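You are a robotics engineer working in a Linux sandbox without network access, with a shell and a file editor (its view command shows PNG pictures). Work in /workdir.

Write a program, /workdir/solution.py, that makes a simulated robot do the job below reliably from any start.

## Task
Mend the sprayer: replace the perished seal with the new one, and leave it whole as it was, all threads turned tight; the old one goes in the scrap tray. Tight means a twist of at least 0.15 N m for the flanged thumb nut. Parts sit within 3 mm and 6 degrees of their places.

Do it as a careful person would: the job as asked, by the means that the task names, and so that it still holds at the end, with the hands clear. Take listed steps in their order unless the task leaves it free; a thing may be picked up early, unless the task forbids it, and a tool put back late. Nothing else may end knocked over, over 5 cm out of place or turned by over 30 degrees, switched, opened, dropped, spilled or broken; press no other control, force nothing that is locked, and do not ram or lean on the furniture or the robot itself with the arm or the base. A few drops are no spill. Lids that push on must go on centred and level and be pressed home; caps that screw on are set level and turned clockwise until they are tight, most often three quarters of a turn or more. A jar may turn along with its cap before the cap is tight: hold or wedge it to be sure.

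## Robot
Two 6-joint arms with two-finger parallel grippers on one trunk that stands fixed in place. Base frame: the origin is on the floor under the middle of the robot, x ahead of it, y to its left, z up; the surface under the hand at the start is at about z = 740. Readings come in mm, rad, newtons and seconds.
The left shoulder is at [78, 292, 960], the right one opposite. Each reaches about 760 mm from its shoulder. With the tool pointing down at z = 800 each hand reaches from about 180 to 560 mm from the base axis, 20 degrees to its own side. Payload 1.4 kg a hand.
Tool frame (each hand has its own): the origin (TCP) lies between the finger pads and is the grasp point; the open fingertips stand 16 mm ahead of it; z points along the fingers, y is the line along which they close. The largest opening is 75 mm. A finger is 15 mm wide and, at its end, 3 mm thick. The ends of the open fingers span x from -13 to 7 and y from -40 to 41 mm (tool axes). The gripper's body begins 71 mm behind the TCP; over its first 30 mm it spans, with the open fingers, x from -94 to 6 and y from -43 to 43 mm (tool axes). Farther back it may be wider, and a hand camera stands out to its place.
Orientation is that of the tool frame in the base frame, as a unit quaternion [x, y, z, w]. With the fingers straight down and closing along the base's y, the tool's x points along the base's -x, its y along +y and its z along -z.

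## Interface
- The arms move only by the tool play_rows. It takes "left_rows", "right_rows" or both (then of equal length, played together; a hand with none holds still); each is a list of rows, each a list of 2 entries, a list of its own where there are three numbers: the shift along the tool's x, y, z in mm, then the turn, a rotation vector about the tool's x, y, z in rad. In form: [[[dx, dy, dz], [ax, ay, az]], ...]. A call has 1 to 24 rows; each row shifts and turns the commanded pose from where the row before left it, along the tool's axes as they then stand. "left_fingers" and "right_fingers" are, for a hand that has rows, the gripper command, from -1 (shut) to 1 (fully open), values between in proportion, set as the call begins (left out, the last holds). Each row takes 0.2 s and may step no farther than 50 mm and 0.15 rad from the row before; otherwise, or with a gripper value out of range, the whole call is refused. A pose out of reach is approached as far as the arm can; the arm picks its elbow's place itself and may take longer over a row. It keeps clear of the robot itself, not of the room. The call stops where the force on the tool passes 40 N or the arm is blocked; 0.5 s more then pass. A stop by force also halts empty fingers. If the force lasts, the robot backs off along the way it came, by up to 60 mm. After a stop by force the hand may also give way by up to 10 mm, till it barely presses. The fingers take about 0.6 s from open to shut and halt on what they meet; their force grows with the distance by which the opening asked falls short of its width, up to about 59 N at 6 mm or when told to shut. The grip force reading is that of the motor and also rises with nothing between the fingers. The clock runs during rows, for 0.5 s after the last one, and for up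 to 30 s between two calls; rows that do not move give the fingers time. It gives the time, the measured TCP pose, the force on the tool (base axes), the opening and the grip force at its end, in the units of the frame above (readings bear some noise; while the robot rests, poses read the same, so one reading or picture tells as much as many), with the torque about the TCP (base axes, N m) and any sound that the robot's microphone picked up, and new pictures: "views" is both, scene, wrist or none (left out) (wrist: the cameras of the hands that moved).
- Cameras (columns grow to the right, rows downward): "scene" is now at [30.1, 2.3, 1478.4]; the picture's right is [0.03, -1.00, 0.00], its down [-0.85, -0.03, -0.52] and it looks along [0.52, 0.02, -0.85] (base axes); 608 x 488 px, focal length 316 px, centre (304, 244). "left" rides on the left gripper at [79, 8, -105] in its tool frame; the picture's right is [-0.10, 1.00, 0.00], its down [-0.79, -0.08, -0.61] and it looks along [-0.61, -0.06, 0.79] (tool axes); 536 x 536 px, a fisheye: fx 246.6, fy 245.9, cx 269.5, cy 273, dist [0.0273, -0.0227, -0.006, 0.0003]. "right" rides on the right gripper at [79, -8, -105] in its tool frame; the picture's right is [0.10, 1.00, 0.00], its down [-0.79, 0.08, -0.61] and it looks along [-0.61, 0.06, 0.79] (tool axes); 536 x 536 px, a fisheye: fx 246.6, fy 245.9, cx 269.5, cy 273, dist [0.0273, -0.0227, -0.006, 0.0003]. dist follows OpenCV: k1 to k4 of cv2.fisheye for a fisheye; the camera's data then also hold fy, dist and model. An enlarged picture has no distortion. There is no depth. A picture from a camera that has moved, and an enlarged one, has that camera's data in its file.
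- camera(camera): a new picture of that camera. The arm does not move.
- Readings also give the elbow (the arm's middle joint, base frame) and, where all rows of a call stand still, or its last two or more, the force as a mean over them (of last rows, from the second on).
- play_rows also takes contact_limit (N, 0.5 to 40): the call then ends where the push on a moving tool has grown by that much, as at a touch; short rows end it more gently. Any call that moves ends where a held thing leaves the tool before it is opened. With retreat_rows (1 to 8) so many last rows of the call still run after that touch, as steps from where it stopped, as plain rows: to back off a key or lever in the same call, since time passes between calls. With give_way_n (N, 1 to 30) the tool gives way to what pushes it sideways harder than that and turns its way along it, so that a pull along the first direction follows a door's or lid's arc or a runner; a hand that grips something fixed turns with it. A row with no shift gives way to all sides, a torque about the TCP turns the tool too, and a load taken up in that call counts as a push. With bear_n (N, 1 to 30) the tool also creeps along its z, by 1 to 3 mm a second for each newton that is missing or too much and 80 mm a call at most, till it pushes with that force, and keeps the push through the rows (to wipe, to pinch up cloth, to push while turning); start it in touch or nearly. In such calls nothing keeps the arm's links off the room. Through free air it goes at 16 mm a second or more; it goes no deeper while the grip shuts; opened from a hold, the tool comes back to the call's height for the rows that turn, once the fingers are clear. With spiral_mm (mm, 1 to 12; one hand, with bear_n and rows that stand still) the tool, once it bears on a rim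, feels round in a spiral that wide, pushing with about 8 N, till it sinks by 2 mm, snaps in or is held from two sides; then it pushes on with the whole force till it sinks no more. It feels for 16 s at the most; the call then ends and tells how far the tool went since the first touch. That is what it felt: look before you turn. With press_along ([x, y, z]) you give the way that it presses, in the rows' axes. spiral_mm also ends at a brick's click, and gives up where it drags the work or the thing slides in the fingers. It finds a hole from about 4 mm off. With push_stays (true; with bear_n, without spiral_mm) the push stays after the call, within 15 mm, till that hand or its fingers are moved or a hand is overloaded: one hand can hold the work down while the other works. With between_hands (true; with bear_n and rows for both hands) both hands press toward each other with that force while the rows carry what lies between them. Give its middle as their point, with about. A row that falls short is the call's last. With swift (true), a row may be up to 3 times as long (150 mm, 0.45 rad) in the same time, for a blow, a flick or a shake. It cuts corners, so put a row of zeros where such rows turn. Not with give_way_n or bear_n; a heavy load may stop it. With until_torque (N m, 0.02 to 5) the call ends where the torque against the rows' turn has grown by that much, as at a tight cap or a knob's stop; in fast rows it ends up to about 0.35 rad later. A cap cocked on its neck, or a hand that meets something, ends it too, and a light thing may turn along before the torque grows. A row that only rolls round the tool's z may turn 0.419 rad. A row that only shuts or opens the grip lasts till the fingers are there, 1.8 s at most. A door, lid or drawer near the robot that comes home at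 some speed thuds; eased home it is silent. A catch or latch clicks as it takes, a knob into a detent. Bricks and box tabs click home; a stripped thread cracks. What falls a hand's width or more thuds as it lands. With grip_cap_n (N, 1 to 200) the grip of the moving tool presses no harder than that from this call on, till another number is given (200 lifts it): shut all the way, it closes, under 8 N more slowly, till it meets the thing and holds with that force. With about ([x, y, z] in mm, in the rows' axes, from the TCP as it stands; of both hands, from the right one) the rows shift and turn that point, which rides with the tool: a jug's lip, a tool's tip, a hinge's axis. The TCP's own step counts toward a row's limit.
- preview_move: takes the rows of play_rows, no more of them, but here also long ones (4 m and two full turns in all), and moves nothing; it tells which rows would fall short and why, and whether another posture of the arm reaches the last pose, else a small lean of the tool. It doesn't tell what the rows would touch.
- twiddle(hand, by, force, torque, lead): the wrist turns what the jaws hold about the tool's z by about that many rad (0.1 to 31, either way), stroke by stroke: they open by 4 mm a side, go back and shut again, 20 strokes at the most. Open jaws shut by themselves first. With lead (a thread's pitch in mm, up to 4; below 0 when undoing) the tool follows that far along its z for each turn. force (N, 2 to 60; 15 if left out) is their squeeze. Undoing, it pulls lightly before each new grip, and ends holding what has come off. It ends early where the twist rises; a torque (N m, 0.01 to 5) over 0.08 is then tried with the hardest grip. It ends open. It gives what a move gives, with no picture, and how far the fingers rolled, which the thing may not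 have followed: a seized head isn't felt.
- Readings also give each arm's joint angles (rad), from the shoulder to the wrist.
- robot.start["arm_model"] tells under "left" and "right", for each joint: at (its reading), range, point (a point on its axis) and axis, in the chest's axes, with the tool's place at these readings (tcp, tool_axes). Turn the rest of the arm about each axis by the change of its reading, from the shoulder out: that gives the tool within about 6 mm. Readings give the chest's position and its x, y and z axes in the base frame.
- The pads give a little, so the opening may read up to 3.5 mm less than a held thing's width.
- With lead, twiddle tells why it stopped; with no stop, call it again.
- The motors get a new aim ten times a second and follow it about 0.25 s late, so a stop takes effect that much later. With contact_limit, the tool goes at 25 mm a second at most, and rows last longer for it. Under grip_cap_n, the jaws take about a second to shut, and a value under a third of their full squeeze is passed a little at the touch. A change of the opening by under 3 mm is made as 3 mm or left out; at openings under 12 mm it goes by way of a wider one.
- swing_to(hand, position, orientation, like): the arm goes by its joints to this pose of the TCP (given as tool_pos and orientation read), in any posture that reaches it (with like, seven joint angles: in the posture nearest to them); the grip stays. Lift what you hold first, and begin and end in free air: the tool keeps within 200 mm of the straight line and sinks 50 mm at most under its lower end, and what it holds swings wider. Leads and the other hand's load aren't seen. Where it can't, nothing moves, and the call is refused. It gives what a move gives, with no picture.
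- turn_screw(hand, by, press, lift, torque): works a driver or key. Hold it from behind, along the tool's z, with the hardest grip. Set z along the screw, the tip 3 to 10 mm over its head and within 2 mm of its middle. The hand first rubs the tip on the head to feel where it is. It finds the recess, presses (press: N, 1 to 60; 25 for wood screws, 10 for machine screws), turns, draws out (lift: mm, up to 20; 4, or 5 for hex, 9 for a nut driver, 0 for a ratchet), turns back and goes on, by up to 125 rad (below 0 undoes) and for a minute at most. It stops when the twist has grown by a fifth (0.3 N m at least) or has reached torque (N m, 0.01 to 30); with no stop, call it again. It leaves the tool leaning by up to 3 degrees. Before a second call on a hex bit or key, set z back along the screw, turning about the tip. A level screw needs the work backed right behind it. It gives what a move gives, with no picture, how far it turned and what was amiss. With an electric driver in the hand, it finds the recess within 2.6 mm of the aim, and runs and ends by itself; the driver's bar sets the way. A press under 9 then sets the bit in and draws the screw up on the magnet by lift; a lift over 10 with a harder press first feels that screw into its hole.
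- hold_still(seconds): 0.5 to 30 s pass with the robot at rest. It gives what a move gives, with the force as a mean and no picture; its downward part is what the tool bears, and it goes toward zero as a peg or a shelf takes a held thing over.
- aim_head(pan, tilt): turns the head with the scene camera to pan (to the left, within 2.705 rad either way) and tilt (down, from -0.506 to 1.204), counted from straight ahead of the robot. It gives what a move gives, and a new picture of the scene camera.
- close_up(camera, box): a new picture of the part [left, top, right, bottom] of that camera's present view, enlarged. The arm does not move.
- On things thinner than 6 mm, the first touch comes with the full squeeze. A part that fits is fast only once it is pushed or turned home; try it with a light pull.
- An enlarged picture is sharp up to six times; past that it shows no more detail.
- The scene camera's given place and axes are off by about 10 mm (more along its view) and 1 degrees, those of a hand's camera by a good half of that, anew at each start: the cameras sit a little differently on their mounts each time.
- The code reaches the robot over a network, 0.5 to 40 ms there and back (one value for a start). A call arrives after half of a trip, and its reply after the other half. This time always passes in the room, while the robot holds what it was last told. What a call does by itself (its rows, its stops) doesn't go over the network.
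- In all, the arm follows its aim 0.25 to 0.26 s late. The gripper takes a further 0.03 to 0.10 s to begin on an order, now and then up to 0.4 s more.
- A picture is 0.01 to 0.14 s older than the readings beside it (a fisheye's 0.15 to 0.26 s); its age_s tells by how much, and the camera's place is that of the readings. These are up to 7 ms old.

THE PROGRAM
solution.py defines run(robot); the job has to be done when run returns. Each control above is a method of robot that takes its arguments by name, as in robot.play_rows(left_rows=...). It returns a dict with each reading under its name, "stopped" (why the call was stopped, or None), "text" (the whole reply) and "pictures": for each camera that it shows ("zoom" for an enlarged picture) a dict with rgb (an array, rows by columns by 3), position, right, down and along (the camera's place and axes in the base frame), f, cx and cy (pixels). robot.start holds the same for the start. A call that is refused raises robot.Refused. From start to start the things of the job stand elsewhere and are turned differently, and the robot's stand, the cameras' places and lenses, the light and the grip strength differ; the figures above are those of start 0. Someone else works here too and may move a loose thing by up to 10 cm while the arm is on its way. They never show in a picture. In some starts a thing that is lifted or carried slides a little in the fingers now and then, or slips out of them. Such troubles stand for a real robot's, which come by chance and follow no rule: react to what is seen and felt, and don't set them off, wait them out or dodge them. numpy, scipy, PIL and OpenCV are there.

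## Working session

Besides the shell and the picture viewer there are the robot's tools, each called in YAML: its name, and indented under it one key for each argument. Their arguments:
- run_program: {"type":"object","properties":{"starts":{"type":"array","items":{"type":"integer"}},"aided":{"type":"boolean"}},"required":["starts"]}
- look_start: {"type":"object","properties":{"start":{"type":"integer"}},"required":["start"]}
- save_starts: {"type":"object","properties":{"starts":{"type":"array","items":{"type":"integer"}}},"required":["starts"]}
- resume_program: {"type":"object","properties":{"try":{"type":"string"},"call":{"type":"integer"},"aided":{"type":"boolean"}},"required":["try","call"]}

Start 0 reads:
time_s: 0.0
left_tool_pos: [275.2, 190.1, 1019.9]
left_orientation: [0.0, 1.0, 0.0, 0.0]
left_force: [0.8, 0.0, 0.1]
left_ft_torque: [-0.01, 0.0, 0.02]
left_grip_width: 75.0
left_grasp_force: 0.1
left_joint angles: [0.401, 0.044, 0.0, 1.621, 1.475, 1.571, 0.403]
left_elbow: [89.0, 288.1, 1224.0]
right_tool_pos: [263.0, -74.6, 1021.0]
right_orientation: [-0.001, 1.0, 0.0, 0.003]
right_force: [-0.1, 0.4, -0.3]
right_ft_torque: [-0.01, 0.01, -0.01]
right_grip_width: 75.0
right_grasp_force: 0.0
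right_joint angles: [0.742, 0.25, 0.0, 1.379, 1.51, 1.574, 0.738]
right_elbow: [123.0, -242.0, 1216.0]
chest position: [0.1, 0.0, 959.9]
chest axes: [[1.0, 0.0, 0.0], [0.0, 1.0, 0.0], [0.0, 0.0, 1.0]]
head pan, tilt: [0.03, 1.021]
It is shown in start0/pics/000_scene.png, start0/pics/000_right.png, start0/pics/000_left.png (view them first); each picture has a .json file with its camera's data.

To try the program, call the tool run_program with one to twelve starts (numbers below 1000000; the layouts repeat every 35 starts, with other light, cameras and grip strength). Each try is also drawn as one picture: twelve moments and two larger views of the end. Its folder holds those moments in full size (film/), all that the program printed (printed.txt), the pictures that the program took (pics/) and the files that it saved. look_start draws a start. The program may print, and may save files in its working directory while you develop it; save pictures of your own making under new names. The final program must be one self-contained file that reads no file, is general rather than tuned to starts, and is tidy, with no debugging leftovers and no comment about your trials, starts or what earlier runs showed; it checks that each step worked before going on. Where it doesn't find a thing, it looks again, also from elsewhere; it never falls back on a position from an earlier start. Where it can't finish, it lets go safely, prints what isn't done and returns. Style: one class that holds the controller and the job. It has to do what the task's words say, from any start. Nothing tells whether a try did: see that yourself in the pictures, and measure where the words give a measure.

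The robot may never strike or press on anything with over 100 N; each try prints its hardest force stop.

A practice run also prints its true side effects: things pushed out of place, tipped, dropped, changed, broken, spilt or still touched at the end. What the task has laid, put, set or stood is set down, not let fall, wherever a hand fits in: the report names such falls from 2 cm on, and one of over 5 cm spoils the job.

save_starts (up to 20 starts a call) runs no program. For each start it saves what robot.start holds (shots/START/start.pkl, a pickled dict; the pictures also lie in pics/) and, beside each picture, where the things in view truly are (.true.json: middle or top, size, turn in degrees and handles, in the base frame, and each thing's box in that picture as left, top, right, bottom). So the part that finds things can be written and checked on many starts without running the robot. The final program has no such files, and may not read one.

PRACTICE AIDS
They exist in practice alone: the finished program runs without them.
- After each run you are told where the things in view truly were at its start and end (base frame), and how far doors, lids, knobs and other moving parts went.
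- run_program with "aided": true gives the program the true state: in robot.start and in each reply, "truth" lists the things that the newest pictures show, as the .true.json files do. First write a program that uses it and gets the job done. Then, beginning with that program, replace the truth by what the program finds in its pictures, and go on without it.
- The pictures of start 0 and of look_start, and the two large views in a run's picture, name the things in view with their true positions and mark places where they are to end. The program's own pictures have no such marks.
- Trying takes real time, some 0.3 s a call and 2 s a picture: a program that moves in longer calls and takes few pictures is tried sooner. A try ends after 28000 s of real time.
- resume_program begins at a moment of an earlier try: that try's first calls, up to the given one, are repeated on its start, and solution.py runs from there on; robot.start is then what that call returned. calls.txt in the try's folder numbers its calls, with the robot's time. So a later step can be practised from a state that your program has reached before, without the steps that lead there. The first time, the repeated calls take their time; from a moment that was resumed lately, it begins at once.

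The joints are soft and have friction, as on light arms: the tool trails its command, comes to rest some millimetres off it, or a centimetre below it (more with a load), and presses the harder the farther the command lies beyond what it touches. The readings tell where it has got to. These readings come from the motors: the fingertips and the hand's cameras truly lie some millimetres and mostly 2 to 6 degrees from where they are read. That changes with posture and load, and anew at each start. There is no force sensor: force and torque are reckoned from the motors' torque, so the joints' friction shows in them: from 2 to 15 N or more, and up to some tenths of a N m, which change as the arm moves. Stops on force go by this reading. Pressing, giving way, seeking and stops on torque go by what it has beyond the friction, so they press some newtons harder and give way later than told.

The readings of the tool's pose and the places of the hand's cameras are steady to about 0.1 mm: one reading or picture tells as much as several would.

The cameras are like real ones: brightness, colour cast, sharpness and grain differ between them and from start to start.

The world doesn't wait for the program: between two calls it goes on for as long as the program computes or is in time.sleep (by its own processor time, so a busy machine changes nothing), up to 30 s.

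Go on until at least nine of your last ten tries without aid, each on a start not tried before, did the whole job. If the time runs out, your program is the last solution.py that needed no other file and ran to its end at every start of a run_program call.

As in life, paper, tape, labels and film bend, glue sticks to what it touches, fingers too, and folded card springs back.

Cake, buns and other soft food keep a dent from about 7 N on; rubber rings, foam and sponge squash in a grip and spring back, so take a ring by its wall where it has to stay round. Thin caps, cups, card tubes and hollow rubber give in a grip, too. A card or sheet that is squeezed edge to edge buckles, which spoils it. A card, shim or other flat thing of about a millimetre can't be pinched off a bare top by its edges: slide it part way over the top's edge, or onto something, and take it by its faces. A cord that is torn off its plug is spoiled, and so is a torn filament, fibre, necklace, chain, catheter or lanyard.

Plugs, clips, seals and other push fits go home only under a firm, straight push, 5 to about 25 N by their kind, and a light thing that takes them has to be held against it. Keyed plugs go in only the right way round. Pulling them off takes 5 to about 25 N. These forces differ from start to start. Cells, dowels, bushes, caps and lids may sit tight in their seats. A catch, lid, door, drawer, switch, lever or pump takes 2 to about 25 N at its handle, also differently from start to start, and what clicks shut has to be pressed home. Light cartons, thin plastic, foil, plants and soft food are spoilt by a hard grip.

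```bash
cd /workdir; ls -laR . | head -50; nproc; free -g; python3 -c "import sys, numpy, scipy, cv2; print(sys.version, numpy.__version__, scipy.__version__, cv2.__version__)"
```

```text
.:
total 16
drwxr-xr-x  4 agent agent 4096 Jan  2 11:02 .
drwxr-xr-x 22 root  root  4096 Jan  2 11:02 ..
drwxr-xr-x  2 agent agent 4096 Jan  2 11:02 pics
drwxr-xr-x  3 agent agent 4096 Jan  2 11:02 start0

./pics:
total 8
drwxr-xr-x 2 agent agent 4096 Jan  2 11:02 .
drwxr-xr-x 4 agent agent 4096 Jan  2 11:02 ..

./start0:
total 12
drwxr-xr-x 3 agent agent 4096 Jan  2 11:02 .
drwxr-xr-x 4 agent agent 4096 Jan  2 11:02 ..
drwxr-xr-x 2 agent agent 4096 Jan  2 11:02 pics

./start0/pics:
total 1112
drwxr-xr-x 2 agent agent   4096 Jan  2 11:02 .
drwxr-xr-x 3 agent agent   4096 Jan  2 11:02 ..
-rw-r--r-- 1 agent agent    272 Jan  1  1970 000_left.json
-rw-r--r-- 1 agent agent 328500 Jan  1  1970 000_left.png
-rw-r--r-- 1 agent agent    272 Jan  1  1970 000_right.json
-rw-r--r-- 1 agent agent 404675 Jan  1  1970 000_right.png
-rw-r--r-- 1 agent agent    192 Jan  1  1970 000_scene.json
-rw-r--r-- 1 agent agent 377918 Jan  1  1970 000_scene.png
2
               total        used        free      shared  buff/cache   available
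Mem:               3           0           3           0           0           3
Swap:              0           0           0
3.13.15 (main, Aug  5 2026, 12:25:43) [GCC 15.3.0] 2.3.5 1.16.1 4.12.0
```

View /workdir/start0/pics/000_scene.png

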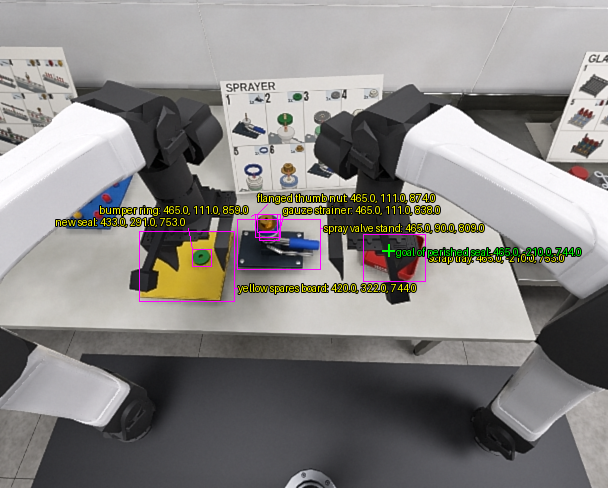

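View /workdir/start0/pics/000_right.png

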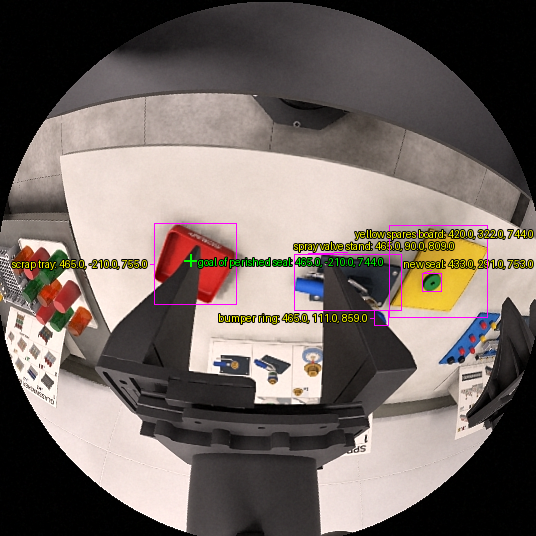

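View /workdir/start0/pics/000_left.png

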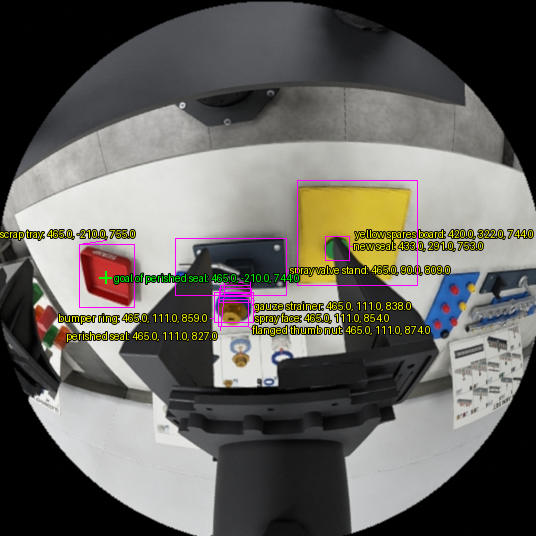

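save_starts:
  starts: [0,1,2,3,4,5,6,7,8,9,10,11,12,13,14,15,16,17,18,19]

```text
shots/0: start.pkl, pics/000_scene.true.json, pics/000_right.true.json, pics/000_left.true.json
shots/1: start.pkl, pics/000_scene.true.json, pics/000_right.true.json, pics/000_left.true.json
shots/2: start.pkl, pics/000_scene.true.json, pics/000_right.true.json, pics/000_left.true.json
shots/3: start.pkl, pics/000_scene.true.json, pics/000_right.true.json, pics/000_left.true.json
shots/4: start.pkl, pics/000_scene.true.json, pics/000_right.true.json, pics/000_left.true.json
shots/5: start.pkl, pics/000_scene.true.json, pics/000_right.true.json, pics/000_left.true.json
shots/6: start.pkl, pics/000_scene.true.json, pics/000_right.true.json, pics/000_left.true.json
shots/7: start.pkl, pics/000_scene.true.json, pics/000_right.true.json, pics/000_left.true.json
shots/8: start.pkl, pics/000_scene.true.json, pics/000_right.true.json, pics/000_left.true.json
shots/9: start.pkl, pics/000_scene.true.json, pics/000_right.true.json, pics/000_left.true.json
shots/10: start.pkl, pics/000_scene.true.json, pics/000_right.true.json, pics/000_left.true.json
shots/11: start.pkl, pics/000_scene.true.json, pics/000_right.true.json, pics/000_left.true.json
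shots/12: start.pkl, pics/000_scene.true.json, pics/000_right.true.json, pics/000_left.true.json
shots/13: start.pkl, pics/000_scene.true.json, pics/000_right.true.json, pics/000_left.true.json
shots/14: start.pkl, pics/000_scene.true.json, pics/000_right.true.json, pics/000_left.true.json
shots/15: start.pkl, pics/000_scene.true.json, pics/000_right.true.json, pics/000_left.true.json
shots/16: start.pkl, pics/000_scene.true.json, pics/000_right.true.json, pics/000_left.true.json
shots/17: start.pkl, pics/000_scene.true.json, pics/000_right.true.json, pics/000_left.true.json
shots/18: start.pkl, pics/000_scene.true.json, pics/000_right.true.json, pics/000_left.true.json
shots/19: start.pkl, pics/000_scene.true.json, pics/000_right.true.json, pics/000_left.true.json
```

```bash
cd /workdir; cat start0/pics/*.json; ls -R shots | head -40
```

```text
{"position": [196.1, 198.3, 1123.8], "right": [0.0947, 0.9955, 0.0002], "down": [0.7869, -0.075, 0.6124], "along": [0.6097, -0.0578, -0.7905], "f": 246.6, "cx": 269.5, "cy": 273.0, "fy": 245.9, "dist": [0.0273, -0.0227, -0.006, 0.0003], "model": "fisheye", "age_s": 0.175}{"position": [182.6, -82.0, 1124.4], "right": [-0.1016, 0.9948, 0.0011], "down": [0.7837, 0.0793, 0.6161], "along": [0.6128, 0.0635, -0.7877], "f": 246.6, "cx": 269.5, "cy": 273.0, "fy": 245.9, "dist": [0.0273, -0.0227, -0.006, 0.0003], "model": "fisheye", "age_s": 0.225}{"position": [30.1, 2.3, 1478.4], "right": [0.0295, -0.9996, 0.0], "down": [-0.8525, -0.0252, -0.522], "along": [0.5218, 0.0154, -0.8529], "f": 315.9, "cx": 304.0, "cy": 244.0, "age_s": 0.047}shots:
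0
1
10
11
12
13
14
15
16
17
18
19
2
3
4
5
6
7
8
9

shots/0:
pics
start.pkl

shots/0/pics:
000_left.json
000_left.png
000_left.true.json
000_right.json
000_right.png
000_right.true.json
000_scene.json
000_scene.png
000_scene.true.json

shots/1:
pics
start.pkl
```

```bash
cd /workdir; python3 -c "
import json,pickle
for c in ['scene','left']:
    d=json.load(open(f'shots/0/pics/000_{c}.true.json'))
    print(c)
    for x in (d if isinstance(d,list) else d.items()): print(x)
s=pickle.load(open('shots/0/start.pkl','rb'))
for k,v in s.items():
    if k!='pictures': print(k, v)
print({k:{kk:(vv.shape if hasattr(vv,'shape') else vv) for kk,vv in v.items()} for k,v in s['pictures'].items()})
"
```

```text
scene
('time_s', 0.0)
('things', [{'name': 'new seal', 'centre': [433.0, 291.0, 753.0], 'size': [45.0, 45.0, 10.0], 'yaw': -33.0, 'tilt': 0, 'foot_top_z': [748.0, 758.0], 'box': [192, 249, 211, 266]}, {'name': 'gauze strainer', 'centre': [465.0, 111.0, 838.0], 'size': [49.0, 49.0, 12.0], 'yaw': -90.0, 'tilt': 0, 'foot_top_z': [832.0, 844.0], 'box': [259, 231, 279, 240]}, {'name': 'spray face', 'centre': [465.0, 111.0, 854.0], 'size': [53.0, 53.0, 20.0], 'yaw': -90.0, 'tilt': 0, 'foot_top_z': [844.0, 864.0]}, {'name': 'bumper ring', 'centre': [465.0, 111.0, 859.0], 'size': [58.0, 58.0, 10.0], 'yaw': -90.0, 'tilt': 0, 'foot_top_z': [854.0, 864.0], 'box': [255, 214, 280, 237]}, {'name': 'flanged thumb nut', 'centre': [465.0, 111.0, 874.0], 'size': [47.0, 47.0, 20.0], 'yaw': -90.0, 'tilt': 0, 'foot_top_z': [864.0, 884.0], 'box': [257, 214, 277, 232]}, {'name': 'perished seal', 'centre': [465.0, 111.0, 827.0], 'size': [45.0, 45.0, 10.0], 'yaw': -90.0, 'tilt': 0, 'foot_top_z': [822.0, 832.0]}, {'name': 'scrap tray', 'top': [465.0, -210.0, 744.0], 'size': [116.0, 116.0], 'yaw': 67.0},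 {'name': 'spray valve stand', 'centre': [465.0, 90.0, 809.0], 'size': [212.0, 110.0, 139.0], 'yaw': -90.0, 'tilt': 0, 'foot_top_z': [740.0, 879.0], 'box': [237, 219, 320, 269]}, {'name': 'yellow spares board', 'centre': [420.0, 322.0, 744.0], 'size': [200.0, 200.0, 8.0], 'yaw': -91.0, 'tilt': 0, 'foot_top_z': [740.0, 748.0], 'box': [139, 231, 234, 301]}, {'name': 'scrap tray', 'centre': [465.0, -210.0, 755.0], 'size': [130.0, 130.0, 30.0], 'yaw': -113.0, 'tilt': 0, 'foot_top_z': [740.0, 770.0], 'box': [363, 234, 425, 281]}])
left
('time_s', 0.0)
('things', [{'name': 'new seal', 'centre': [433.0, 291.0, 753.0], 'size': [45.0, 45.0, 10.0], 'yaw': -33.0, 'tilt': 0, 'foot_top_z': [748.0, 758.0], 'box': [325, 236, 349, 260]}, {'name': 'gauze strainer', 'centre': [465.0, 111.0, 838.0], 'size': [49.0, 49.0, 12.0], 'yaw': -90.0, 'tilt': 0, 'foot_top_z': [832.0, 844.0], 'box': [220, 285, 250, 296]}, {'name': 'spray face', 'centre': [465.0, 111.0, 854.0], 'size': [53.0, 53.0, 20.0], 'yaw': -90.0, 'tilt': 0, 'foot_top_z': [844.0, 864.0], 'box': [219, 288, 251, 302]}, {'name': 'bumper ring', 'centre': [465.0, 111.0, 859.0], 'size': [58.0, 58.0, 10.0], 'yaw': -90.0, 'tilt': 0, 'foot_top_z': [854.0, 864.0], 'box': [214, 292, 253, 322]}, {'name': 'flanged thumb nut', 'centre': [465.0, 111.0, 874.0], 'size': [47.0, 47.0, 20.0], 'yaw': -90.0, 'tilt': 0, 'foot_top_z': [864.0, 884.0], 'box': [218, 299, 248, 326]}, {'name': 'perished seal', 'centre': [465.0, 111.0, 827.0], 'size': [45.0, 45.0, 10.0], 'yaw': -90.0, 'tilt': 0, 'foot_top_z': [822.0, 832.0], 'box': [224, 282, 250, 293]}, {'name': 'scrap tray', 'top': [465.0, -210.0, 744.0], 'size': [116.0, 116.0], 'yaw': 67.0}, {'name': 'spray valve stand', 'centre': [465.0, 90.0, 809.0], 'size': [212.0, 110.0, 139.0], 'yaw': -90.0, 'tilt': 0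, 'foot_top_z': [740.0, 879.0], 'box': [175, 238, 286, 295]}, {'name': 'yellow spares board', 'centre': [420.0, 322.0, 744.0], 'size': [200.0, 200.0, 8.0], 'yaw': -91.0, 'tilt': 0, 'foot_top_z': [740.0, 748.0], 'box': [297, 180, 417, 285]}, {'name': 'scrap tray', 'centre': [465.0, -210.0, 755.0], 'size': [130.0, 130.0, 30.0], 'yaw': -113.0, 'tilt': 0, 'foot_top_z': [740.0, 770.0], 'box': [79, 244, 134, 307]}])
stopped None
text time_s: 0.0
left_tool_pos: [275.2, 190.1, 1019.9]
left_orientation: [0.0, 1.0, 0.0, 0.0]
left_force: [0.8, 0.0, 0.1]
left_ft_torque: [-0.01, 0.0, 0.02]
left_grip_width: 75.0
left_grasp_force: 0.1
left_joint angles: [0.401, 0.044, 0.0, 1.621, 1.475, 1.571, 0.403]
left_elbow: [89.0, 288.1, 1224.0]
right_tool_pos: [263.0, -74.6, 1021.0]
right_orientation: [-0.001, 1.0, 0.0, 0.003]
right_force: [-0.1, 0.4, -0.3]
right_ft_torque: [-0.01, 0.01, -0.01]
right_grip_width: 75.0
right_grasp_force: 0.0
right_joint angles: [0.742, 0.25, 0.0, 1.379, 1.51, 1.574, 0.738]
right_elbow: [123.0, -242.0, 1216.0]
chest position: [0.1, 0.0, 959.9]
chest axes: [[1.0, 0.0, 0.0], [0.0, 1.0, 0.0], [0.0, 0.0, 1.0]]
head pan, tilt: [0.03, 1.021]
time_s 0.0
left_tool_pos [275.2, 190.1, 1019.9]
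left_orientation [0.0, 1.0, 0.0, 0.0]
left_force [0.8, 0.0, 0.1]
left_ft_torque [-0.01, 0.0, 0.02]
left_grip_width 75.0
left_grasp_force 0.1
left_joint angles [0.401, 0.044, 0.0, 1.621, 1.475, 1.571, 0.403]
left_elbow [89.0, 288.1, 1224.0]
right_tool_pos [263.0, -74.6, 1021.0]
right_orientation [-0.001, 1.0, 0.0, 0.003]
right_force [-0.1, 0.4, -0.3]
right_ft_torque [-0.01, 0.01, -0.01]
right_grip_width 75.0
right_grasp_force 0.0
right_joint angles [0.742, 0.25, 0.0, 1.379, 1.51, 1.574, 0.738]
right_elbow [123.0, -242.0, 1216.0]
chest position [0.1, 0.0, 959.9]
chest axes [[1.0, 0.0, 0.0], [0.0, 1.0, 0.0], [0.0, 0.0, 1.0]]
head pan, tilt [0.03, 1.021]
arm_model {'left': {'at': [0.4016, 0.04416, 0.00017, 1.62159, 1.47533, 1.57062, 0.40247], 'range': [[-2.58309, 3.01942], [-1.53589, 2.05949], [0.0, 0.0], [0.03491, 3.05433], [-1.53589, 1.53589], [0.03491, 3.10669], [-2.05949, 2.05949]], 'point': [[60.0, 300.0, -40.9], [78.4, 292.2, 0.0], [78.4, 292.2, 0.0], [89.1, 287.6, 263.7], [318.9, 190.0, 300.2], [355.3, 174.6, 226.2], [318.9, 190.0, 190.9]], 'axis': [[0.0, 0.0, -1.0], [0.3909, 0.9204, 0.0], [0.0, 0.0, 0.0], [0.3909, 0.9204, 0.0], [0.3909, 0.9204, 0.0], [0.9204, -0.3909, 0.0004], [-0.0004, 0.0003, 1.0]], 'slides': [False, False, False, False, False, False, False], 'tcp': [275.0, 190.0, 59.9], 'tool_axes': [[-1.0, -0.0008, -0.0004], [-0.0008, 1.0, -0.0003], [0.0004, -0.0003, -1.0]]}, 'right': {'at': [0.74142, 0.24993, 0.0, 1.37864, 1.50884, 1.57359, 0.7388], 'range': [[-2.58309, 3.01942], [-1.53589, 2.05949], [0.0, 0.0], [0.03491, 3.05433], [-1.53589, 1.53589], [0.03491, 3.10669], [-2.05949, 2.05949]], 'point': [[60.0, -300.0, -40.9], [74.7, -286.5, 0.0], [74.7, -286.5, 0.0], [122.9, -242.4, 255.8], [305.9, -74.9, 301.6], [335.2, -48.0, 227.7], [306.3, -74.7, 192.3]], 'axis':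 [[0.0, 0.0, 1.0], [-0.6753, 0.7376, 0.0], [0.0, 0.0, 0.0], [-0.6753, 0.7376, 0.0], [-0.6753, 0.7376, 0.0], [-0.7376, -0.6753, -0.0042], [0.005, 0.0008, -1.0]], 'slides': [False, False, False, False, False, False, False], 'tcp': [262.9, -74.7, 61.0], 'tool_axes': [[-1.0, -0.0025, -0.005], [-0.0025, 1.0, 0.0008], [0.005, 0.0008, -1.0]]}}
{'scene': {'position': (3,), 'right': (3,), 'down': (3,), 'along': (3,), 'f': 315.9, 'cx': 304.0, 'cy': 244.0, 'age_s': 0.047, 'rgb': (488, 608, 3)}, 'right': {'position': (3,), 'right': (3,), 'down': (3,), 'along': (3,), 'f': 246.6, 'cx': 269.5, 'cy': 273.0, 'fy': 245.9, 'dist': (4,), 'model': 'fisheye', 'age_s': 0.225, 'rgb': (536, 536, 3)}, 'left': {'position': (3,), 'right': (3,), 'down': (3,), 'along': (3,), 'f': 246.6, 'cx': 269.5, 'cy': 273.0, 'fy': 245.9, 'dist': (4,), 'model': 'fisheye', 'age_s': 0.175, 'rgb': (536, 536, 3)}}
```

save_starts:
  starts: [20,21,22,23,24,25,26,27,28,29,30,31,32,33,34]

```text
shots/20: start.pkl, pics/000_scene.true.json, pics/000_right.true.json, pics/000_left.true.json
shots/21: start.pkl, pics/000_scene.true.json, pics/000_right.true.json, pics/000_left.true.json
shots/22: start.pkl, pics/000_scene.true.json, pics/000_right.true.json, pics/000_left.true.json
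shots/23: start.pkl, pics/000_scene.true.json, pics/000_right.true.json, pics/000_left.true.json
shots/24: start.pkl, pics/000_scene.true.json, pics/000_right.true.json, pics/000_left.true.json
shots/25: start.pkl, pics/000_scene.true.json, pics/000_right.true.json, pics/000_left.true.json
shots/26: start.pkl, pics/000_scene.true.json, pics/000_right.true.json, pics/000_left.true.json
shots/27: start.pkl, pics/000_scene.true.json, pics/000_right.true.json, pics/000_left.true.json
shots/28: start.pkl, pics/000_scene.true.json, pics/000_right.true.json, pics/000_left.true.json
shots/29: start.pkl, pics/000_scene.true.json, pics/000_right.true.json, pics/000_left.true.json
shots/30: start.pkl, pics/000_scene.true.json, pics/000_right.true.json, pics/000_left.true.json
shots/31: start.pkl, pics/000_scene.true.json, pics/000_right.true.json, pics/000_left.true.json
shots/32: start.pkl, pics/000_scene.true.json, pics/000_right.true.json, pics/000_left.true.json
shots/33: start.pkl, pics/000_scene.true.json, pics/000_right.true.json, pics/000_left.true.json
shots/34: start.pkl, pics/000_scene.true.json, pics/000_right.true.json, pics/000_left.true.json
```

```bash
cd /workdir; cat > summ.py <<'E'
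import json,pickle
for s in range(35):
    T={}
    for c in ['scene','left','right']:
        for t in json.load(open(f'shots/{s}/pics/000_{c}.true.json'))['things']:
            if 'centre' in t: T[t['name']]=t
    st=pickle.load(open(f'shots/{s}/start.pkl','rb'))
    print(s, 'L',st['left_tool_pos'],'R',st['right_tool_pos'], st['head pan, tilt'])
    for n,t in T.items():
        print('     ',n,t['centre'],t['size'],t['yaw'])
E
python3 summ.py | head -150
```

```text
0 L [275.2, 190.1, 1019.9] R [263.0, -74.6, 1021.0] [0.03, 1.021]
      new seal [433.0, 291.0, 753.0] [45.0, 45.0, 10.0] -33.0
      gauze strainer [465.0, 111.0, 838.0] [49.0, 49.0, 12.0] -90.0
      spray face [465.0, 111.0, 854.0] [53.0, 53.0, 20.0] -90.0
      bumper ring [465.0, 111.0, 859.0] [58.0, 58.0, 10.0] -90.0
      flanged thumb nut [465.0, 111.0, 874.0] [47.0, 47.0, 20.0] -90.0
      perished seal [465.0, 111.0, 827.0] [45.0, 45.0, 10.0] -90.0
      spray valve stand [465.0, 90.0, 809.0] [212.0, 110.0, 139.0] -90.0
      yellow spares board [420.0, 322.0, 744.0] [200.0, 200.0, 8.0] -91.0
      scrap tray [465.0, -210.0, 755.0] [130.0, 130.0, 30.0] -113.0
1 L [278.8, 185.4, 1020.3] R [265.9, -56.3, 1021.0] [0.098, 1.065]
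      new seal [321.0, 298.0, 753.0] [45.0, 45.0, 10.0] 176.0
      gauze strainer [365.0, 61.0, 838.0] [49.0, 49.0, 12.0] -90.0
      spray face [365.0, 61.0, 854.0] [53.0, 53.0, 20.0] -90.0
      bumper ring [365.0, 61.0, 859.0] [58.0, 58.0, 10.0] -90.0
      flanged thumb nut [365.0, 61.0, 874.0] [47.0, 47.0, 20.0] -90.0
      perished seal [365.0, 61.0, 827.0] [45.0, 45.0, 10.0] -90.0
      spray valve stand [365.0, 40.0, 809.0] [212.0, 110.0, 139.0] -90.0
      yellow spares board [324.0, 324.0, 744.0] [200.0, 200.0, 8.0] -64.0
      scrap tray [375.0, -224.0, 755.0] [130.0, 130.0, 30.0] -55.0
      leaflet [662.0, 31.0, 873.0] [420.0, 193.0, 265.0] -107.0
2 L [249.3, 108.5, 1020.7] R [264.0, -67.5, 1020.5] [-0.01, 0.953]
      new seal [515.0, 259.0, 753.0] [45.0, 45.0, 10.0] 145.0
      gauze strainer [515.0, 61.0, 838.0] [49.0, 49.0, 12.0] -90.0
      spray face [515.0, 61.0, 854.0] [53.0, 53.0, 20.0] -90.0
      bumper ring [515.0, 61.0, 859.0] [58.0, 58.0, 10.0] -90.0
      flanged thumb nut [515.0, 61.0, 874.0] [47.0, 47.0, 20.0] -90.0
      perished seal [515.0, 61.0, 827.0] [45.0, 45.0, 10.0] -90.0
      spray valve stand [515.0, 40.0, 809.0] [212.0, 110.0, 139.0] -90.0
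      scrap tray [533.0, -234.0, 755.0] [130.0, 130.0, 30.0] -65.0
      yellow spares board [530.0, 290.0, 744.0] [200.0, 200.0, 8.0] -91.0
3 L [313.9, 241.2, 1020.4] R [268.9, -50.5, 1019.0] [0.11, 1.033]
      new seal [503.0, 280.0, 753.0] [45.0, 45.0, 10.0] 126.0
      bumper ring [465.0, 111.0, 859.0] [58.0, 58.0, 10.0] -90.0
      flanged thumb nut [465.0, 111.0, 874.0] [47.0, 47.0, 20.0] -90.0
      spray valve stand [465.0, 90.0, 809.0] [212.0, 110.0, 139.0] -90.0
      yellow spares board [475.0, 330.0, 744.0] [200.0, 200.0, 8.0] -81.0
      scrap tray [450.0, -145.0, 755.0] [130.0, 130.0, 30.0] -63.0
4 L [248.8, 111.7, 1020.5] R [299.3, -145.4, 1020.8] [-0.12, 1.124]
      new seal [404.0, 295.0, 753.0] [45.0, 45.0, 10.0] 142.0
      gauze strainer [365.0, 11.0, 838.0] [49.0, 49.0, 12.0] -90.0
      spray face [365.0, 11.0, 854.0] [53.0, 53.0, 20.0] -90.0
      bumper ring [365.0, 11.0, 859.0] [58.0, 58.0, 10.0] -90.0
      flanged thumb nut [365.0, 11.0, 874.0] [47.0, 47.0, 20.0] -90.0
      perished seal [365.0, 11.0, 827.0] [45.0, 45.0, 10.0] -90.0
      scrap tray [320.0, -251.0, 755.0] [130.0, 130.0, 30.0] -67.0
      spray valve stand [365.0, -10.0, 809.0] [212.0, 110.0, 139.0] -90.0
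      yellow spares board [369.0, 273.0, 744.0] [200.0, 200.0, 8.0] -93.0
      leaflet [613.0, -74.0, 873.0] [420.0, 193.0, 265.0] -78.0
5 L [257.2, 94.2, 1020.5] R [302.1, -151.3, 1024.2] [-0.051, 1.051]
      new seal [440.0, 220.0, 753.0] [45.0, 45.0, 10.0] 159.0
      bumper ring [465.0, -39.0, 859.0] [58.0, 58.0, 10.0] -90.0
      flanged thumb nut [465.0, -39.0, 874.0] [47.0, 47.0, 20.0] -90.0
      spray valve stand [465.0, -60.0, 809.0] [212.0, 110.0, 139.0] -90.0
      scrap tray [412.0, -303.0, 755.0] [130.0, 130.0, 30.0] -118.0
      yellow spares board [395.0, 222.0, 744.0] [200.0, 200.0, 8.0] -108.0
6 L [301.3, 140.3, 1021.2] R [256.8, -97.2, 1021.3] [-0.101, 1.011]
      new seal [479.0, 280.0, 753.0] [45.0, 45.0, 10.0] 99.0
      gauze strainer [465.0, 61.0, 838.0] [49.0, 49.0, 12.0] -90.0
      spray face [465.0, 61.0, 854.0] [53.0, 53.0, 20.0] -90.0
      bumper ring [465.0, 61.0, 859.0] [58.0, 58.0, 10.0] -90.0
      flanged thumb nut [465.0, 61.0, 874.0] [47.0, 47.0, 20.0] -90.0
      perished seal [465.0, 61.0, 827.0] [45.0, 45.0, 10.0] -90.0
      spray valve stand [465.0, 40.0, 809.0] [212.0, 110.0, 139.0] -90.0
      scrap tray [452.0, -236.0, 755.0] [130.0, 130.0, 30.0] -100.0
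      yellow spares board [444.0, 313.0, 744.0] [200.0, 200.0, 8.0] -98.0
7 L [253.3, 97.8, 1020.6] R [284.3, -173.1, 1020.5] [-0.209, 1.037]
      new seal [451.0, 212.0, 753.0] [45.0, 45.0, 10.0] -106.0
      gauze strainer [465.0, -39.0, 838.0] [49.0, 49.0, 12.0] -90.0
      spray face [465.0, -39.0, 854.0] [53.0, 53.0, 20.0] -90.0
      bumper ring [465.0, -39.0, 859.0] [58.0, 58.0, 10.0] -90.0
      flanged thumb nut [465.0, -39.0, 874.0] [47.0, 47.0, 20.0] -90.0
      spray valve stand [465.0, -60.0, 809.0] [212.0, 110.0, 139.0] -90.0
      yellow spares board [448.0, 211.0, 744.0] [200.0, 200.0, 8.0] -91.0
      scrap tray [474.0, -358.0, 755.0] [130.0, 130.0, 30.0] -129.0
8 L [264.3, 65.7, 1020.6] R [273.2, -191.5, 1020.4] [-0.3, 1.058]
      new seal [443.0, 201.0, 753.0] [45.0, 45.0, 10.0] -48.0
      gauze strainer [415.0, -39.0, 838.0] [49.0, 49.0, 12.0] -90.0
      spray face [415.0, -39.0, 854.0] [53.0, 53.0, 20.0] -90.0
      bumper ring [415.0, -39.0, 859.0] [58.0, 58.0, 10.0] -90.0
      flanged thumb nut [415.0, -39.0, 874.0] [47.0, 47.0, 20.0] -90.0
      perished seal [415.0, -39.0, 827.0] [45.0, 45.0, 10.0] -90.0
      spray valve stand [415.0, -60.0, 809.0] [212.0, 110.0, 139.0] -90.0
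      scrap tray [383.0, -355.0, 755.0] [130.0, 130.0, 30.0] -109.0
      yellow spares board [417.0, 219.0, 744.0] [200.0, 200.0, 8.0] -108.0
9 L [297.4, 261.0, 1020.3] R [395.3, -299.3, 884.3] [0.058, 1.077]
      new seal [367.0, 326.0, 753.0] [45.0, 45.0, 10.0] -49.0
      gauze strainer [415.0, 111.0, 838.0] [49.0, 49.0, 12.0] -90.0
      spray face [415.0, 111.0, 854.0] [53.0, 53.0, 20.0] -90.0
      bumper ring [415.0, 111.0, 859.0] [58.0, 58.0, 10.0] -90.0
      flanged thumb nut [415.0, 111.0, 874.0] [47.0, 47.0, 20.0] -90.0
      perished seal [415.0, 111.0, 827.0] [45.0, 45.0, 10.0] -90.0
      scrap tray [392.0, -126.0, 755.0] [130.0, 130.0, 30.0] -109.0
      green water glass [452.0, -584.0, 784.0] [58.0, 58.0, 80.0] 90.0
      yellow spares board [394.0, 366.0, 744.0] [200.0, 200.0, 8.0] -72.0
      spray valve stand [415.0, 90.0, 809.0] [212.0, 110.0, 139.0] -90.0
      red coffee beaker [452.0, -664.0, 782.0] [58.0, 58.0, 76.0] 90.0
      amber water glass [648.0, -584.0, 781.0] [58.0, 58.0, 74.0] 90.0
      white drip tray [550.0, -664.0, 746.0] [236.0, 300.0, 12.0] -90.0
10 L [286.4, 172.7, 1020.6] R [266.5, -61.5, 1021.3] [0.03, 1.0]
      new seal [548.0, 350.0, 753.0] [45.0, 45.0, 10.0] 9.0
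      gauze strainer [515.0, 111.0, 838.0] [49.0, 49.0, 12.0] -90.0
      spray face [515.0, 111.0, 854.0] [53.0, 53.0, 20.0] -90.0
      bumper ring [515.0, 111.0, 859.0] [58.0, 58.0, 10.0] -90.0
      flanged thumb nut [515.0, 111.0, 874.0] [47.0, 47.0, 20.0] -90.0
      perished seal [515.0, 111.0, 827.0] [45.0, 45.0, 10.0] -90.0
      scrap tray [455.0, -124.0, 755.0] [130.0, 130.0, 30.0] -101.0
      spray valve stand [515.0, 90.0, 809.0] [212.0, 110.0, 139.0] -90.0
      yellow spares board [498.0, 377.0, 744.0] [200.0, 200.0, 8.0] -91.0
11 L [278.3, 186.7, 1022.1] R [260.5, -78.0, 1021.2] [-0.072, 1.056]
      new seal [405.0, 269.0, 753.0] [45.0, 45.0, 10.0] 78.0
      gauze strainer [365.0, 61.0, 838.0] [49.0, 49.0, 12.0] -90.0
      spray face [365.0, 61.0, 854.0] [53.0, 53.0, 20.0] -90.0
      bumper ring [365.0, 61.0, 859.0] [58.0, 58.0, 10.0] -90.0
      flanged thumb nut [365.0, 61.0, 874.0] [47.0, 47.0, 20.0] -90.0
      perished seal [365.0, 61.0, 827.0] [45.0, 45.0, 10.0] -90.0
      spray valve stand [365.0, 40.0, 809.0] [212.0, 110.0, 139.0] -90.0
      yellow spares board [397.0, 303.0, 744.0] [200.0, 200.0, 8.0] -70.0
      scrap tray [413.0, -220.0, 755.0] [130.0, 130.0, 30.0] -83.0
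12 L [278.8, 183.4, 1020.8] R [256.8, -87.4, 1020.8] [0.202, 1.087]
      new seal [402.0, 313.0, 753.0] [45.0, 45.0, 10.0] 33.0
      gauze strainer [415.0, 61.0, 838.0] [49.0, 49.0, 12.0] -90.0
      spray face [415.0, 61.0, 854.0] [53.0, 53.0, 20.0] -90.0
      bumper ring [415.0, 61.0, 859.0] [58.0, 58.0, 10.0] -90.0
      flanged thumb nut [415.0, 61.0, 874.0] [47.0, 47.0, 20.0] -90.0
      perished seal [415.0, 61.0, 827.0] [45.0, 45.0, 10.0] -90.0
      yellow spares board [381.0, 286.0, 744.0] [200.0, 200.0, 8.0] -83.0
      scrap tray [399.0, -181.0, 755.0] [130.0, 130.0, 30.0] -105.0
      spray valve stand [415.0, 40.0, 809.0] [212.0, 110.0, 139.0] -90.0
13 L [302.1, 255.6, 1020.4] R [398.9, -299.9, 884.3] [0.106, 0.899]
      new seal [546.0, 371.0, 753.0] [45.0, 45.0, 10.0] -16.0
      gauze strainer [515.0, 111.0, 838.0] [49.0, 49.0, 12.0] -90.0
      spray face [515.0, 111.0, 854.0] [53.0, 53.0, 20.0] -90.0
      bumper ring [515.0, 111.0, 859.0] [58.0, 58.0, 10.0] -90.0
      flanged thumb nut [515.0, 111.0, 874.0] [47.0, 47.0, 20.0] -90.0
      perished seal [515.0, 111.0, 827.0] [45.0, 45.0, 10.0] -90.0
      scrap tray [564.0, -202.0, 755.0] [130.0, 130.0, 30.0] -76.0
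      green water glass [552.0, -584.0, 784.0] [58.0, 58.0, 80.0] 90.0
      yellow spares board [504.0, 366.0, 744.0] [200.0, 200.0, 8.0] -110.0
      spray valve stand [515.0, 90.0, 809.0] [212.0, 110.0, 139.0] -90.0
      red coffee beaker [552.0, -664.0, 782.0] [58.0, 58.0, 76.0] 90.0
14 L [296.2, 298.5, 1020.2] R [396.3, -301.1, 884.1] [0.155, 1.115]
      new seal [362.0, 316.0, 753.0] [45.0, 45.0, 10.0] -51.0
      gauze strainer [365.0, 111.0, 838.0] [49.0, 49.0, 12.0] -90.0
      spray face [365.0, 111.0, 854.0] [53.0, 53.0, 20.0] -90.0
      bumper ring [365.0, 111.0, 859.0] [58.0, 58.0, 10.0] -90.0
      flanged thumb nut [365.0, 111.0, 874.0] [47.0, 47.0, 20.0] -90.0
      perished seal [365.0, 111.0, 827.0] [45.0, 45.0, 10.0] -90.0
      scrap tray [370.0, -119.0, 755.0] [130.0, 130.0, 30.0] -82.0
      yellow spares board [364.0, 380.0, 744.0] [200.0, 200.0, 8.0] -93.0Traceback (most recent call last):
  File "/workdir/summ.py", line 10, in <module>
    print('     ',n,t['centre'],t['size'],t['yaw'])
    ~~~~~^^^^^^^^^^^^^^^^^^^^^^^^^^^^^^^^^^^^^^^^^^
BrokenPipeError: [Errno 32] Broken pipe
```

```bash
cd /workdir; python3 -c "
from PIL import Image
for k in range(3):
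    W=Image.new('RGB',(4*480,3*340))
    for i in range(12):
        s=k*12+i
        if s>34: break
        im=Image.open(f'shots/{s}/pics/000_scene.png').crop((64,40,544,380))
        W.paste(im,((i%4)*480,(i//4)*340))
    W.save(f'pics/m{k}.png')
"
```

```text
(no output)
```

View /workdir/pics/m0.png

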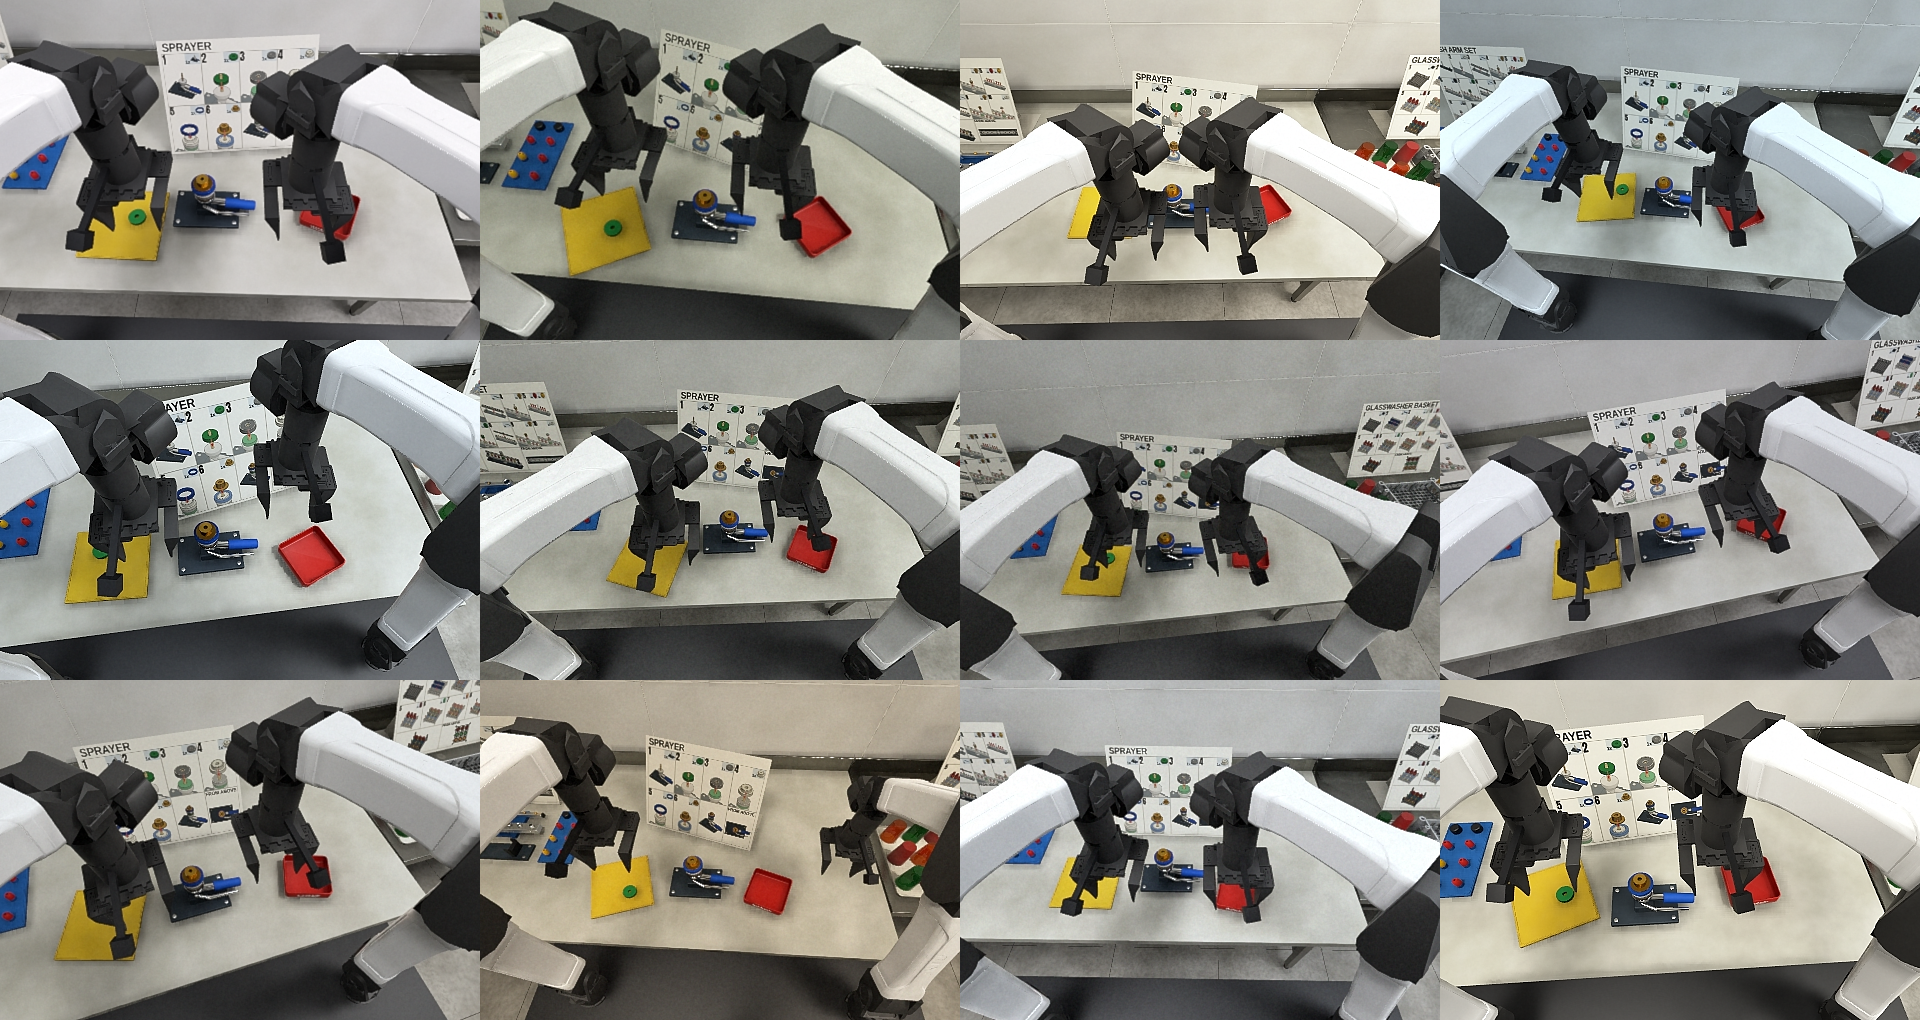

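```bash
cd /workdir; cat > summ.py <<'E'
import json,pickle
for s in range(35):
    T={}
    for c in ['scene','left','right']:
        for t in json.load(open(f'shots/{s}/pics/000_{c}.true.json'))['things']:
            if 'centre' in t: T[t['name']]=t
    st=pickle.load(open(f'shots/{s}/start.pkl','rb'))
    f=lambda n: (tuple(int(v) for v in T[n]['centre'][:2])+(int(T[n]['yaw']),)) if n in T else None
    print(s, 'L',[int(v) for v in st['left_tool_pos']],'R',[int(v) for v in st['right_tool_pos']], 'nut',f('flanged thumb nut'),'seal',f('new seal'),'brd',f('yellow spares board'),'tray',f('scrap tray'),'leaf',f('leaflet'), T['flanged thumb nut']['centre'][2] if 'flanged thumb nut' in T else '')
E
python3 summ.py
```

```text
0 L [275, 190, 1019] R [263, -74, 1021] nut (465, 111, -90) seal (433, 291, -33) brd (420, 322, -91) tray (465, -210, -113) leaf None 874.0
1 L [278, 185, 1020] R [265, -56, 1021] nut (365, 61, -90) seal (321, 298, 176) brd (324, 324, -64) tray (375, -224, -55) leaf (662, 31, -107) 874.0
2 L [249, 108, 1020] R [264, -67, 1020] nut (515, 61, -90) seal (515, 259, 145) brd (530, 290, -91) tray (533, -234, -65) leaf None 874.0
3 L [313, 241, 1020] R [268, -50, 1019] nut (465, 111, -90) seal (503, 280, 126) brd (475, 330, -81) tray (450, -145, -63) leaf None 874.0
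4 L [248, 111, 1020] R [299, -145, 1020] nut (365, 11, -90) seal (404, 295, 142) brd (369, 273, -93) tray (320, -251, -67) leaf (613, -74, -78) 874.0
5 L [257, 94, 1020] R [302, -151, 1024] nut (465, -39, -90) seal (440, 220, 159) brd (395, 222, -108) tray (412, -303, -118) leaf None 874.0
6 L [301, 140, 1021] R [256, -97, 1021] nut (465, 61, -90) seal (479, 280, 99) brd (444, 313, -98) tray (452, -236, -100) leaf None 874.0
7 L [253, 97, 1020] R [284, -173, 1020] nut (465, -39, -90) seal (451, 212, -106) brd (448, 211, -91) tray (474, -358, -129) leaf None 874.0
8 L [264, 65, 1020] R [273, -191, 1020] nut (415, -39, -90) seal (443, 201, -48) brd (417, 219, -108) tray (383, -355, -109) leaf None 874.0
9 L [297, 261, 1020] R [395, -299, 884] nut (415, 111, -90) seal (367, 326, -49) brd (394, 366, -72) tray (392, -126, -109) leaf None 874.0
10 L [286, 172, 1020] R [266, -61, 1021] nut (515, 111, -90) seal (548, 350, 9) brd (498, 377, -91) tray (455, -124, -101) leaf None 874.0
11 L [278, 186, 1022] R [260, -78, 1021] nut (365, 61, -90) seal (405, 269, 78) brd (397, 303, -70) tray (413, -220, -83) leaf None 874.0
12 L [278, 183, 1020] R [256, -87, 1020] nut (415, 61, -90) seal (402, 313, 33) brd (381, 286, -83) tray (399, -181, -105) leaf None 874.0
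13 L [302, 255, 1020] R [398, -299, 884] nut (515, 111, -90) seal (546, 371, -16) brd (504, 366, -110) tray (564, -202, -76) leaf None 874.0
14 L [296, 298, 1020] R [396, -301, 884] nut (365, 111, -90) seal (362, 316, -51) brd (364, 380, -93) tray (370, -119, -82) leaf None 874.0
15 L [329, 284, 1021] R [394, -300, 884] nut (465, 111, -90) seal (459, 305, 62) brd (491, 368, -76) tray (439, -148, -82) leaf None 874.0
16 L [302, 137, 1021] R [256, -95, 1020] nut (365, 11, -90) seal (334, 257, 48) brd (333, 228, -98) tray (407, -282, -76) leaf (669, 19, -94) 874.0
17 L [295, 262, 1020] R [398, -298, 884] nut (415, 161, -90) seal (383, 392, -19) brd (410, 408, -125) tray (427, -124, -59) leaf None 874.0
18 L [275, 186, 1020] R [263, -67, 1021] nut (365, 61, -90) seal (308, 279, 21) brd (315, 321, -93) tray (382, -224, -118) leaf (666, 22, -82) 874.0
19 L [255, 92, 1020] R [299, -155, 1024] nut (415, 11, -90) seal (412, 255, 176) brd (348, 241, -102) tray (409, -286, -51) leaf (655, -68, -94) 874.0
20 L [298, 149, 1021] R [258, -89, 1021] nut (465, 61, -90) seal (402, 301, -174) brd (435, 334, -111) tray (415, -247, -124) leaf None 874.0
21 L [292, 162, 1021] R [266, -54, 1020] nut (515, 61, -90) seal (471, 315, -175) brd (462, 321, -94) tray (490, -218, -90) leaf None 874.0
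22 L [298, 259, 1020] R [266, -64, 1020] nut (415, 111, -90) seal (410, 374, 8) brd (368, 348, -85) tray (409, -150, -99) leaf None 874.0
23 L [307, 248, 1021] R [262, -69, 1021] nut (515, 111, -90) seal (550, 327, 114) brd (529, 348, -108) tray (557, -137, -102) leaf None 874.0
24 L [277, 189, 1020] R [262, -63, 1020] nut (465, 111, -90) seal (429, 389, -76) brd (406, 373, -113) tray (453, -169, -101) leaf None 874.0
25 L [311, 240, 1020] R [393, -299, 885] nut (415, 161, -90) seal (427, 389, 16) brd (447, 396, -85) tray (382, -150, -63) leaf (704, 197, -84) 874.0
26 L [287, 272, 1020] R [395, -301, 884] nut (415, 111, -90) seal (416, 394, -167) brd (404, 380, -103) tray (412, -102, -95) leaf None 874.0
27 L [288, 168, 1020] R [254, -100, 1020] nut (515, 61, -90) seal (530, 319, -60) brd (481, 275, -87) tray (465, -169, -80) leaf None 874.0
28 L [273, 193, 1020] R [269, -52, 1021] nut (415, 111, -90) seal (454, 295, 84) brd (441, 345, -73) tray (455, -149, -113) leaf None 874.0
29 L [274, 189, 1019] R [256, -88, 1020] nut (515, 61, -90) seal (504, 278, -146) brd (516, 291, -111) tray (534, -167, -93) leaf None 874.0
30 L [276, 185, 1020] R [251, -103, 1020] nut (515, 61, -90) seal (492, 273, -84) brd (503, 321, -110) tray (507, -159, -82) leaf None 874.0
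31 L [299, 150, 1020] R [256, -97, 1020] nut (415, 11, -90) seal (390, 260, 7) brd (393, 233, -82) tray (376, -264, -91) leaf None 874.0
32 L [288, 268, 1019] R [397, -300, 884] nut (465, 161, -90) seal (512, 438, 160) brd (485, 422, -96) tray (436, -153, -88) leaf None 874.0
33 L [280, 178, 1020] R [257, -92, 1020] nut (515, 61, -90) seal (478, 258, 92) brd (513, 314, -102) tray (538, -174, -111) leaf None 874.0
34 L [316, 236, 1020] R [397, -296, 884] nut (465, 161, -90) seal (481, 434, -15) brd (475, 416, -101) tray (488, -154, -105) leaf None 874.0
```

```bash
cd /workdir; cat > solution.py <<'E'
import numpy as np
from PIL import Image
def run(robot):
    r=robot.close_up(camera='scene', box=[215,65,395,200])
    print(r['text'])
    print({k:v for k,v in r['pictures']['zoom'].items() if k!='rgb'}, r['pictures']['zoom']['rgb'].shape)
    r=robot.close_up(camera='scene', box=[225,190,335,280])
    r=robot.close_up(camera='left', box=[190,250,290,350])
    print({k:v for k,v in r['pictures']['zoom'].items() if k!='rgb'}, r['pictures']['zoom']['rgb'].shape)
    r=robot.close_up(camera='left', box=[290,200,390,300])
E
```

```text
(no output)
```

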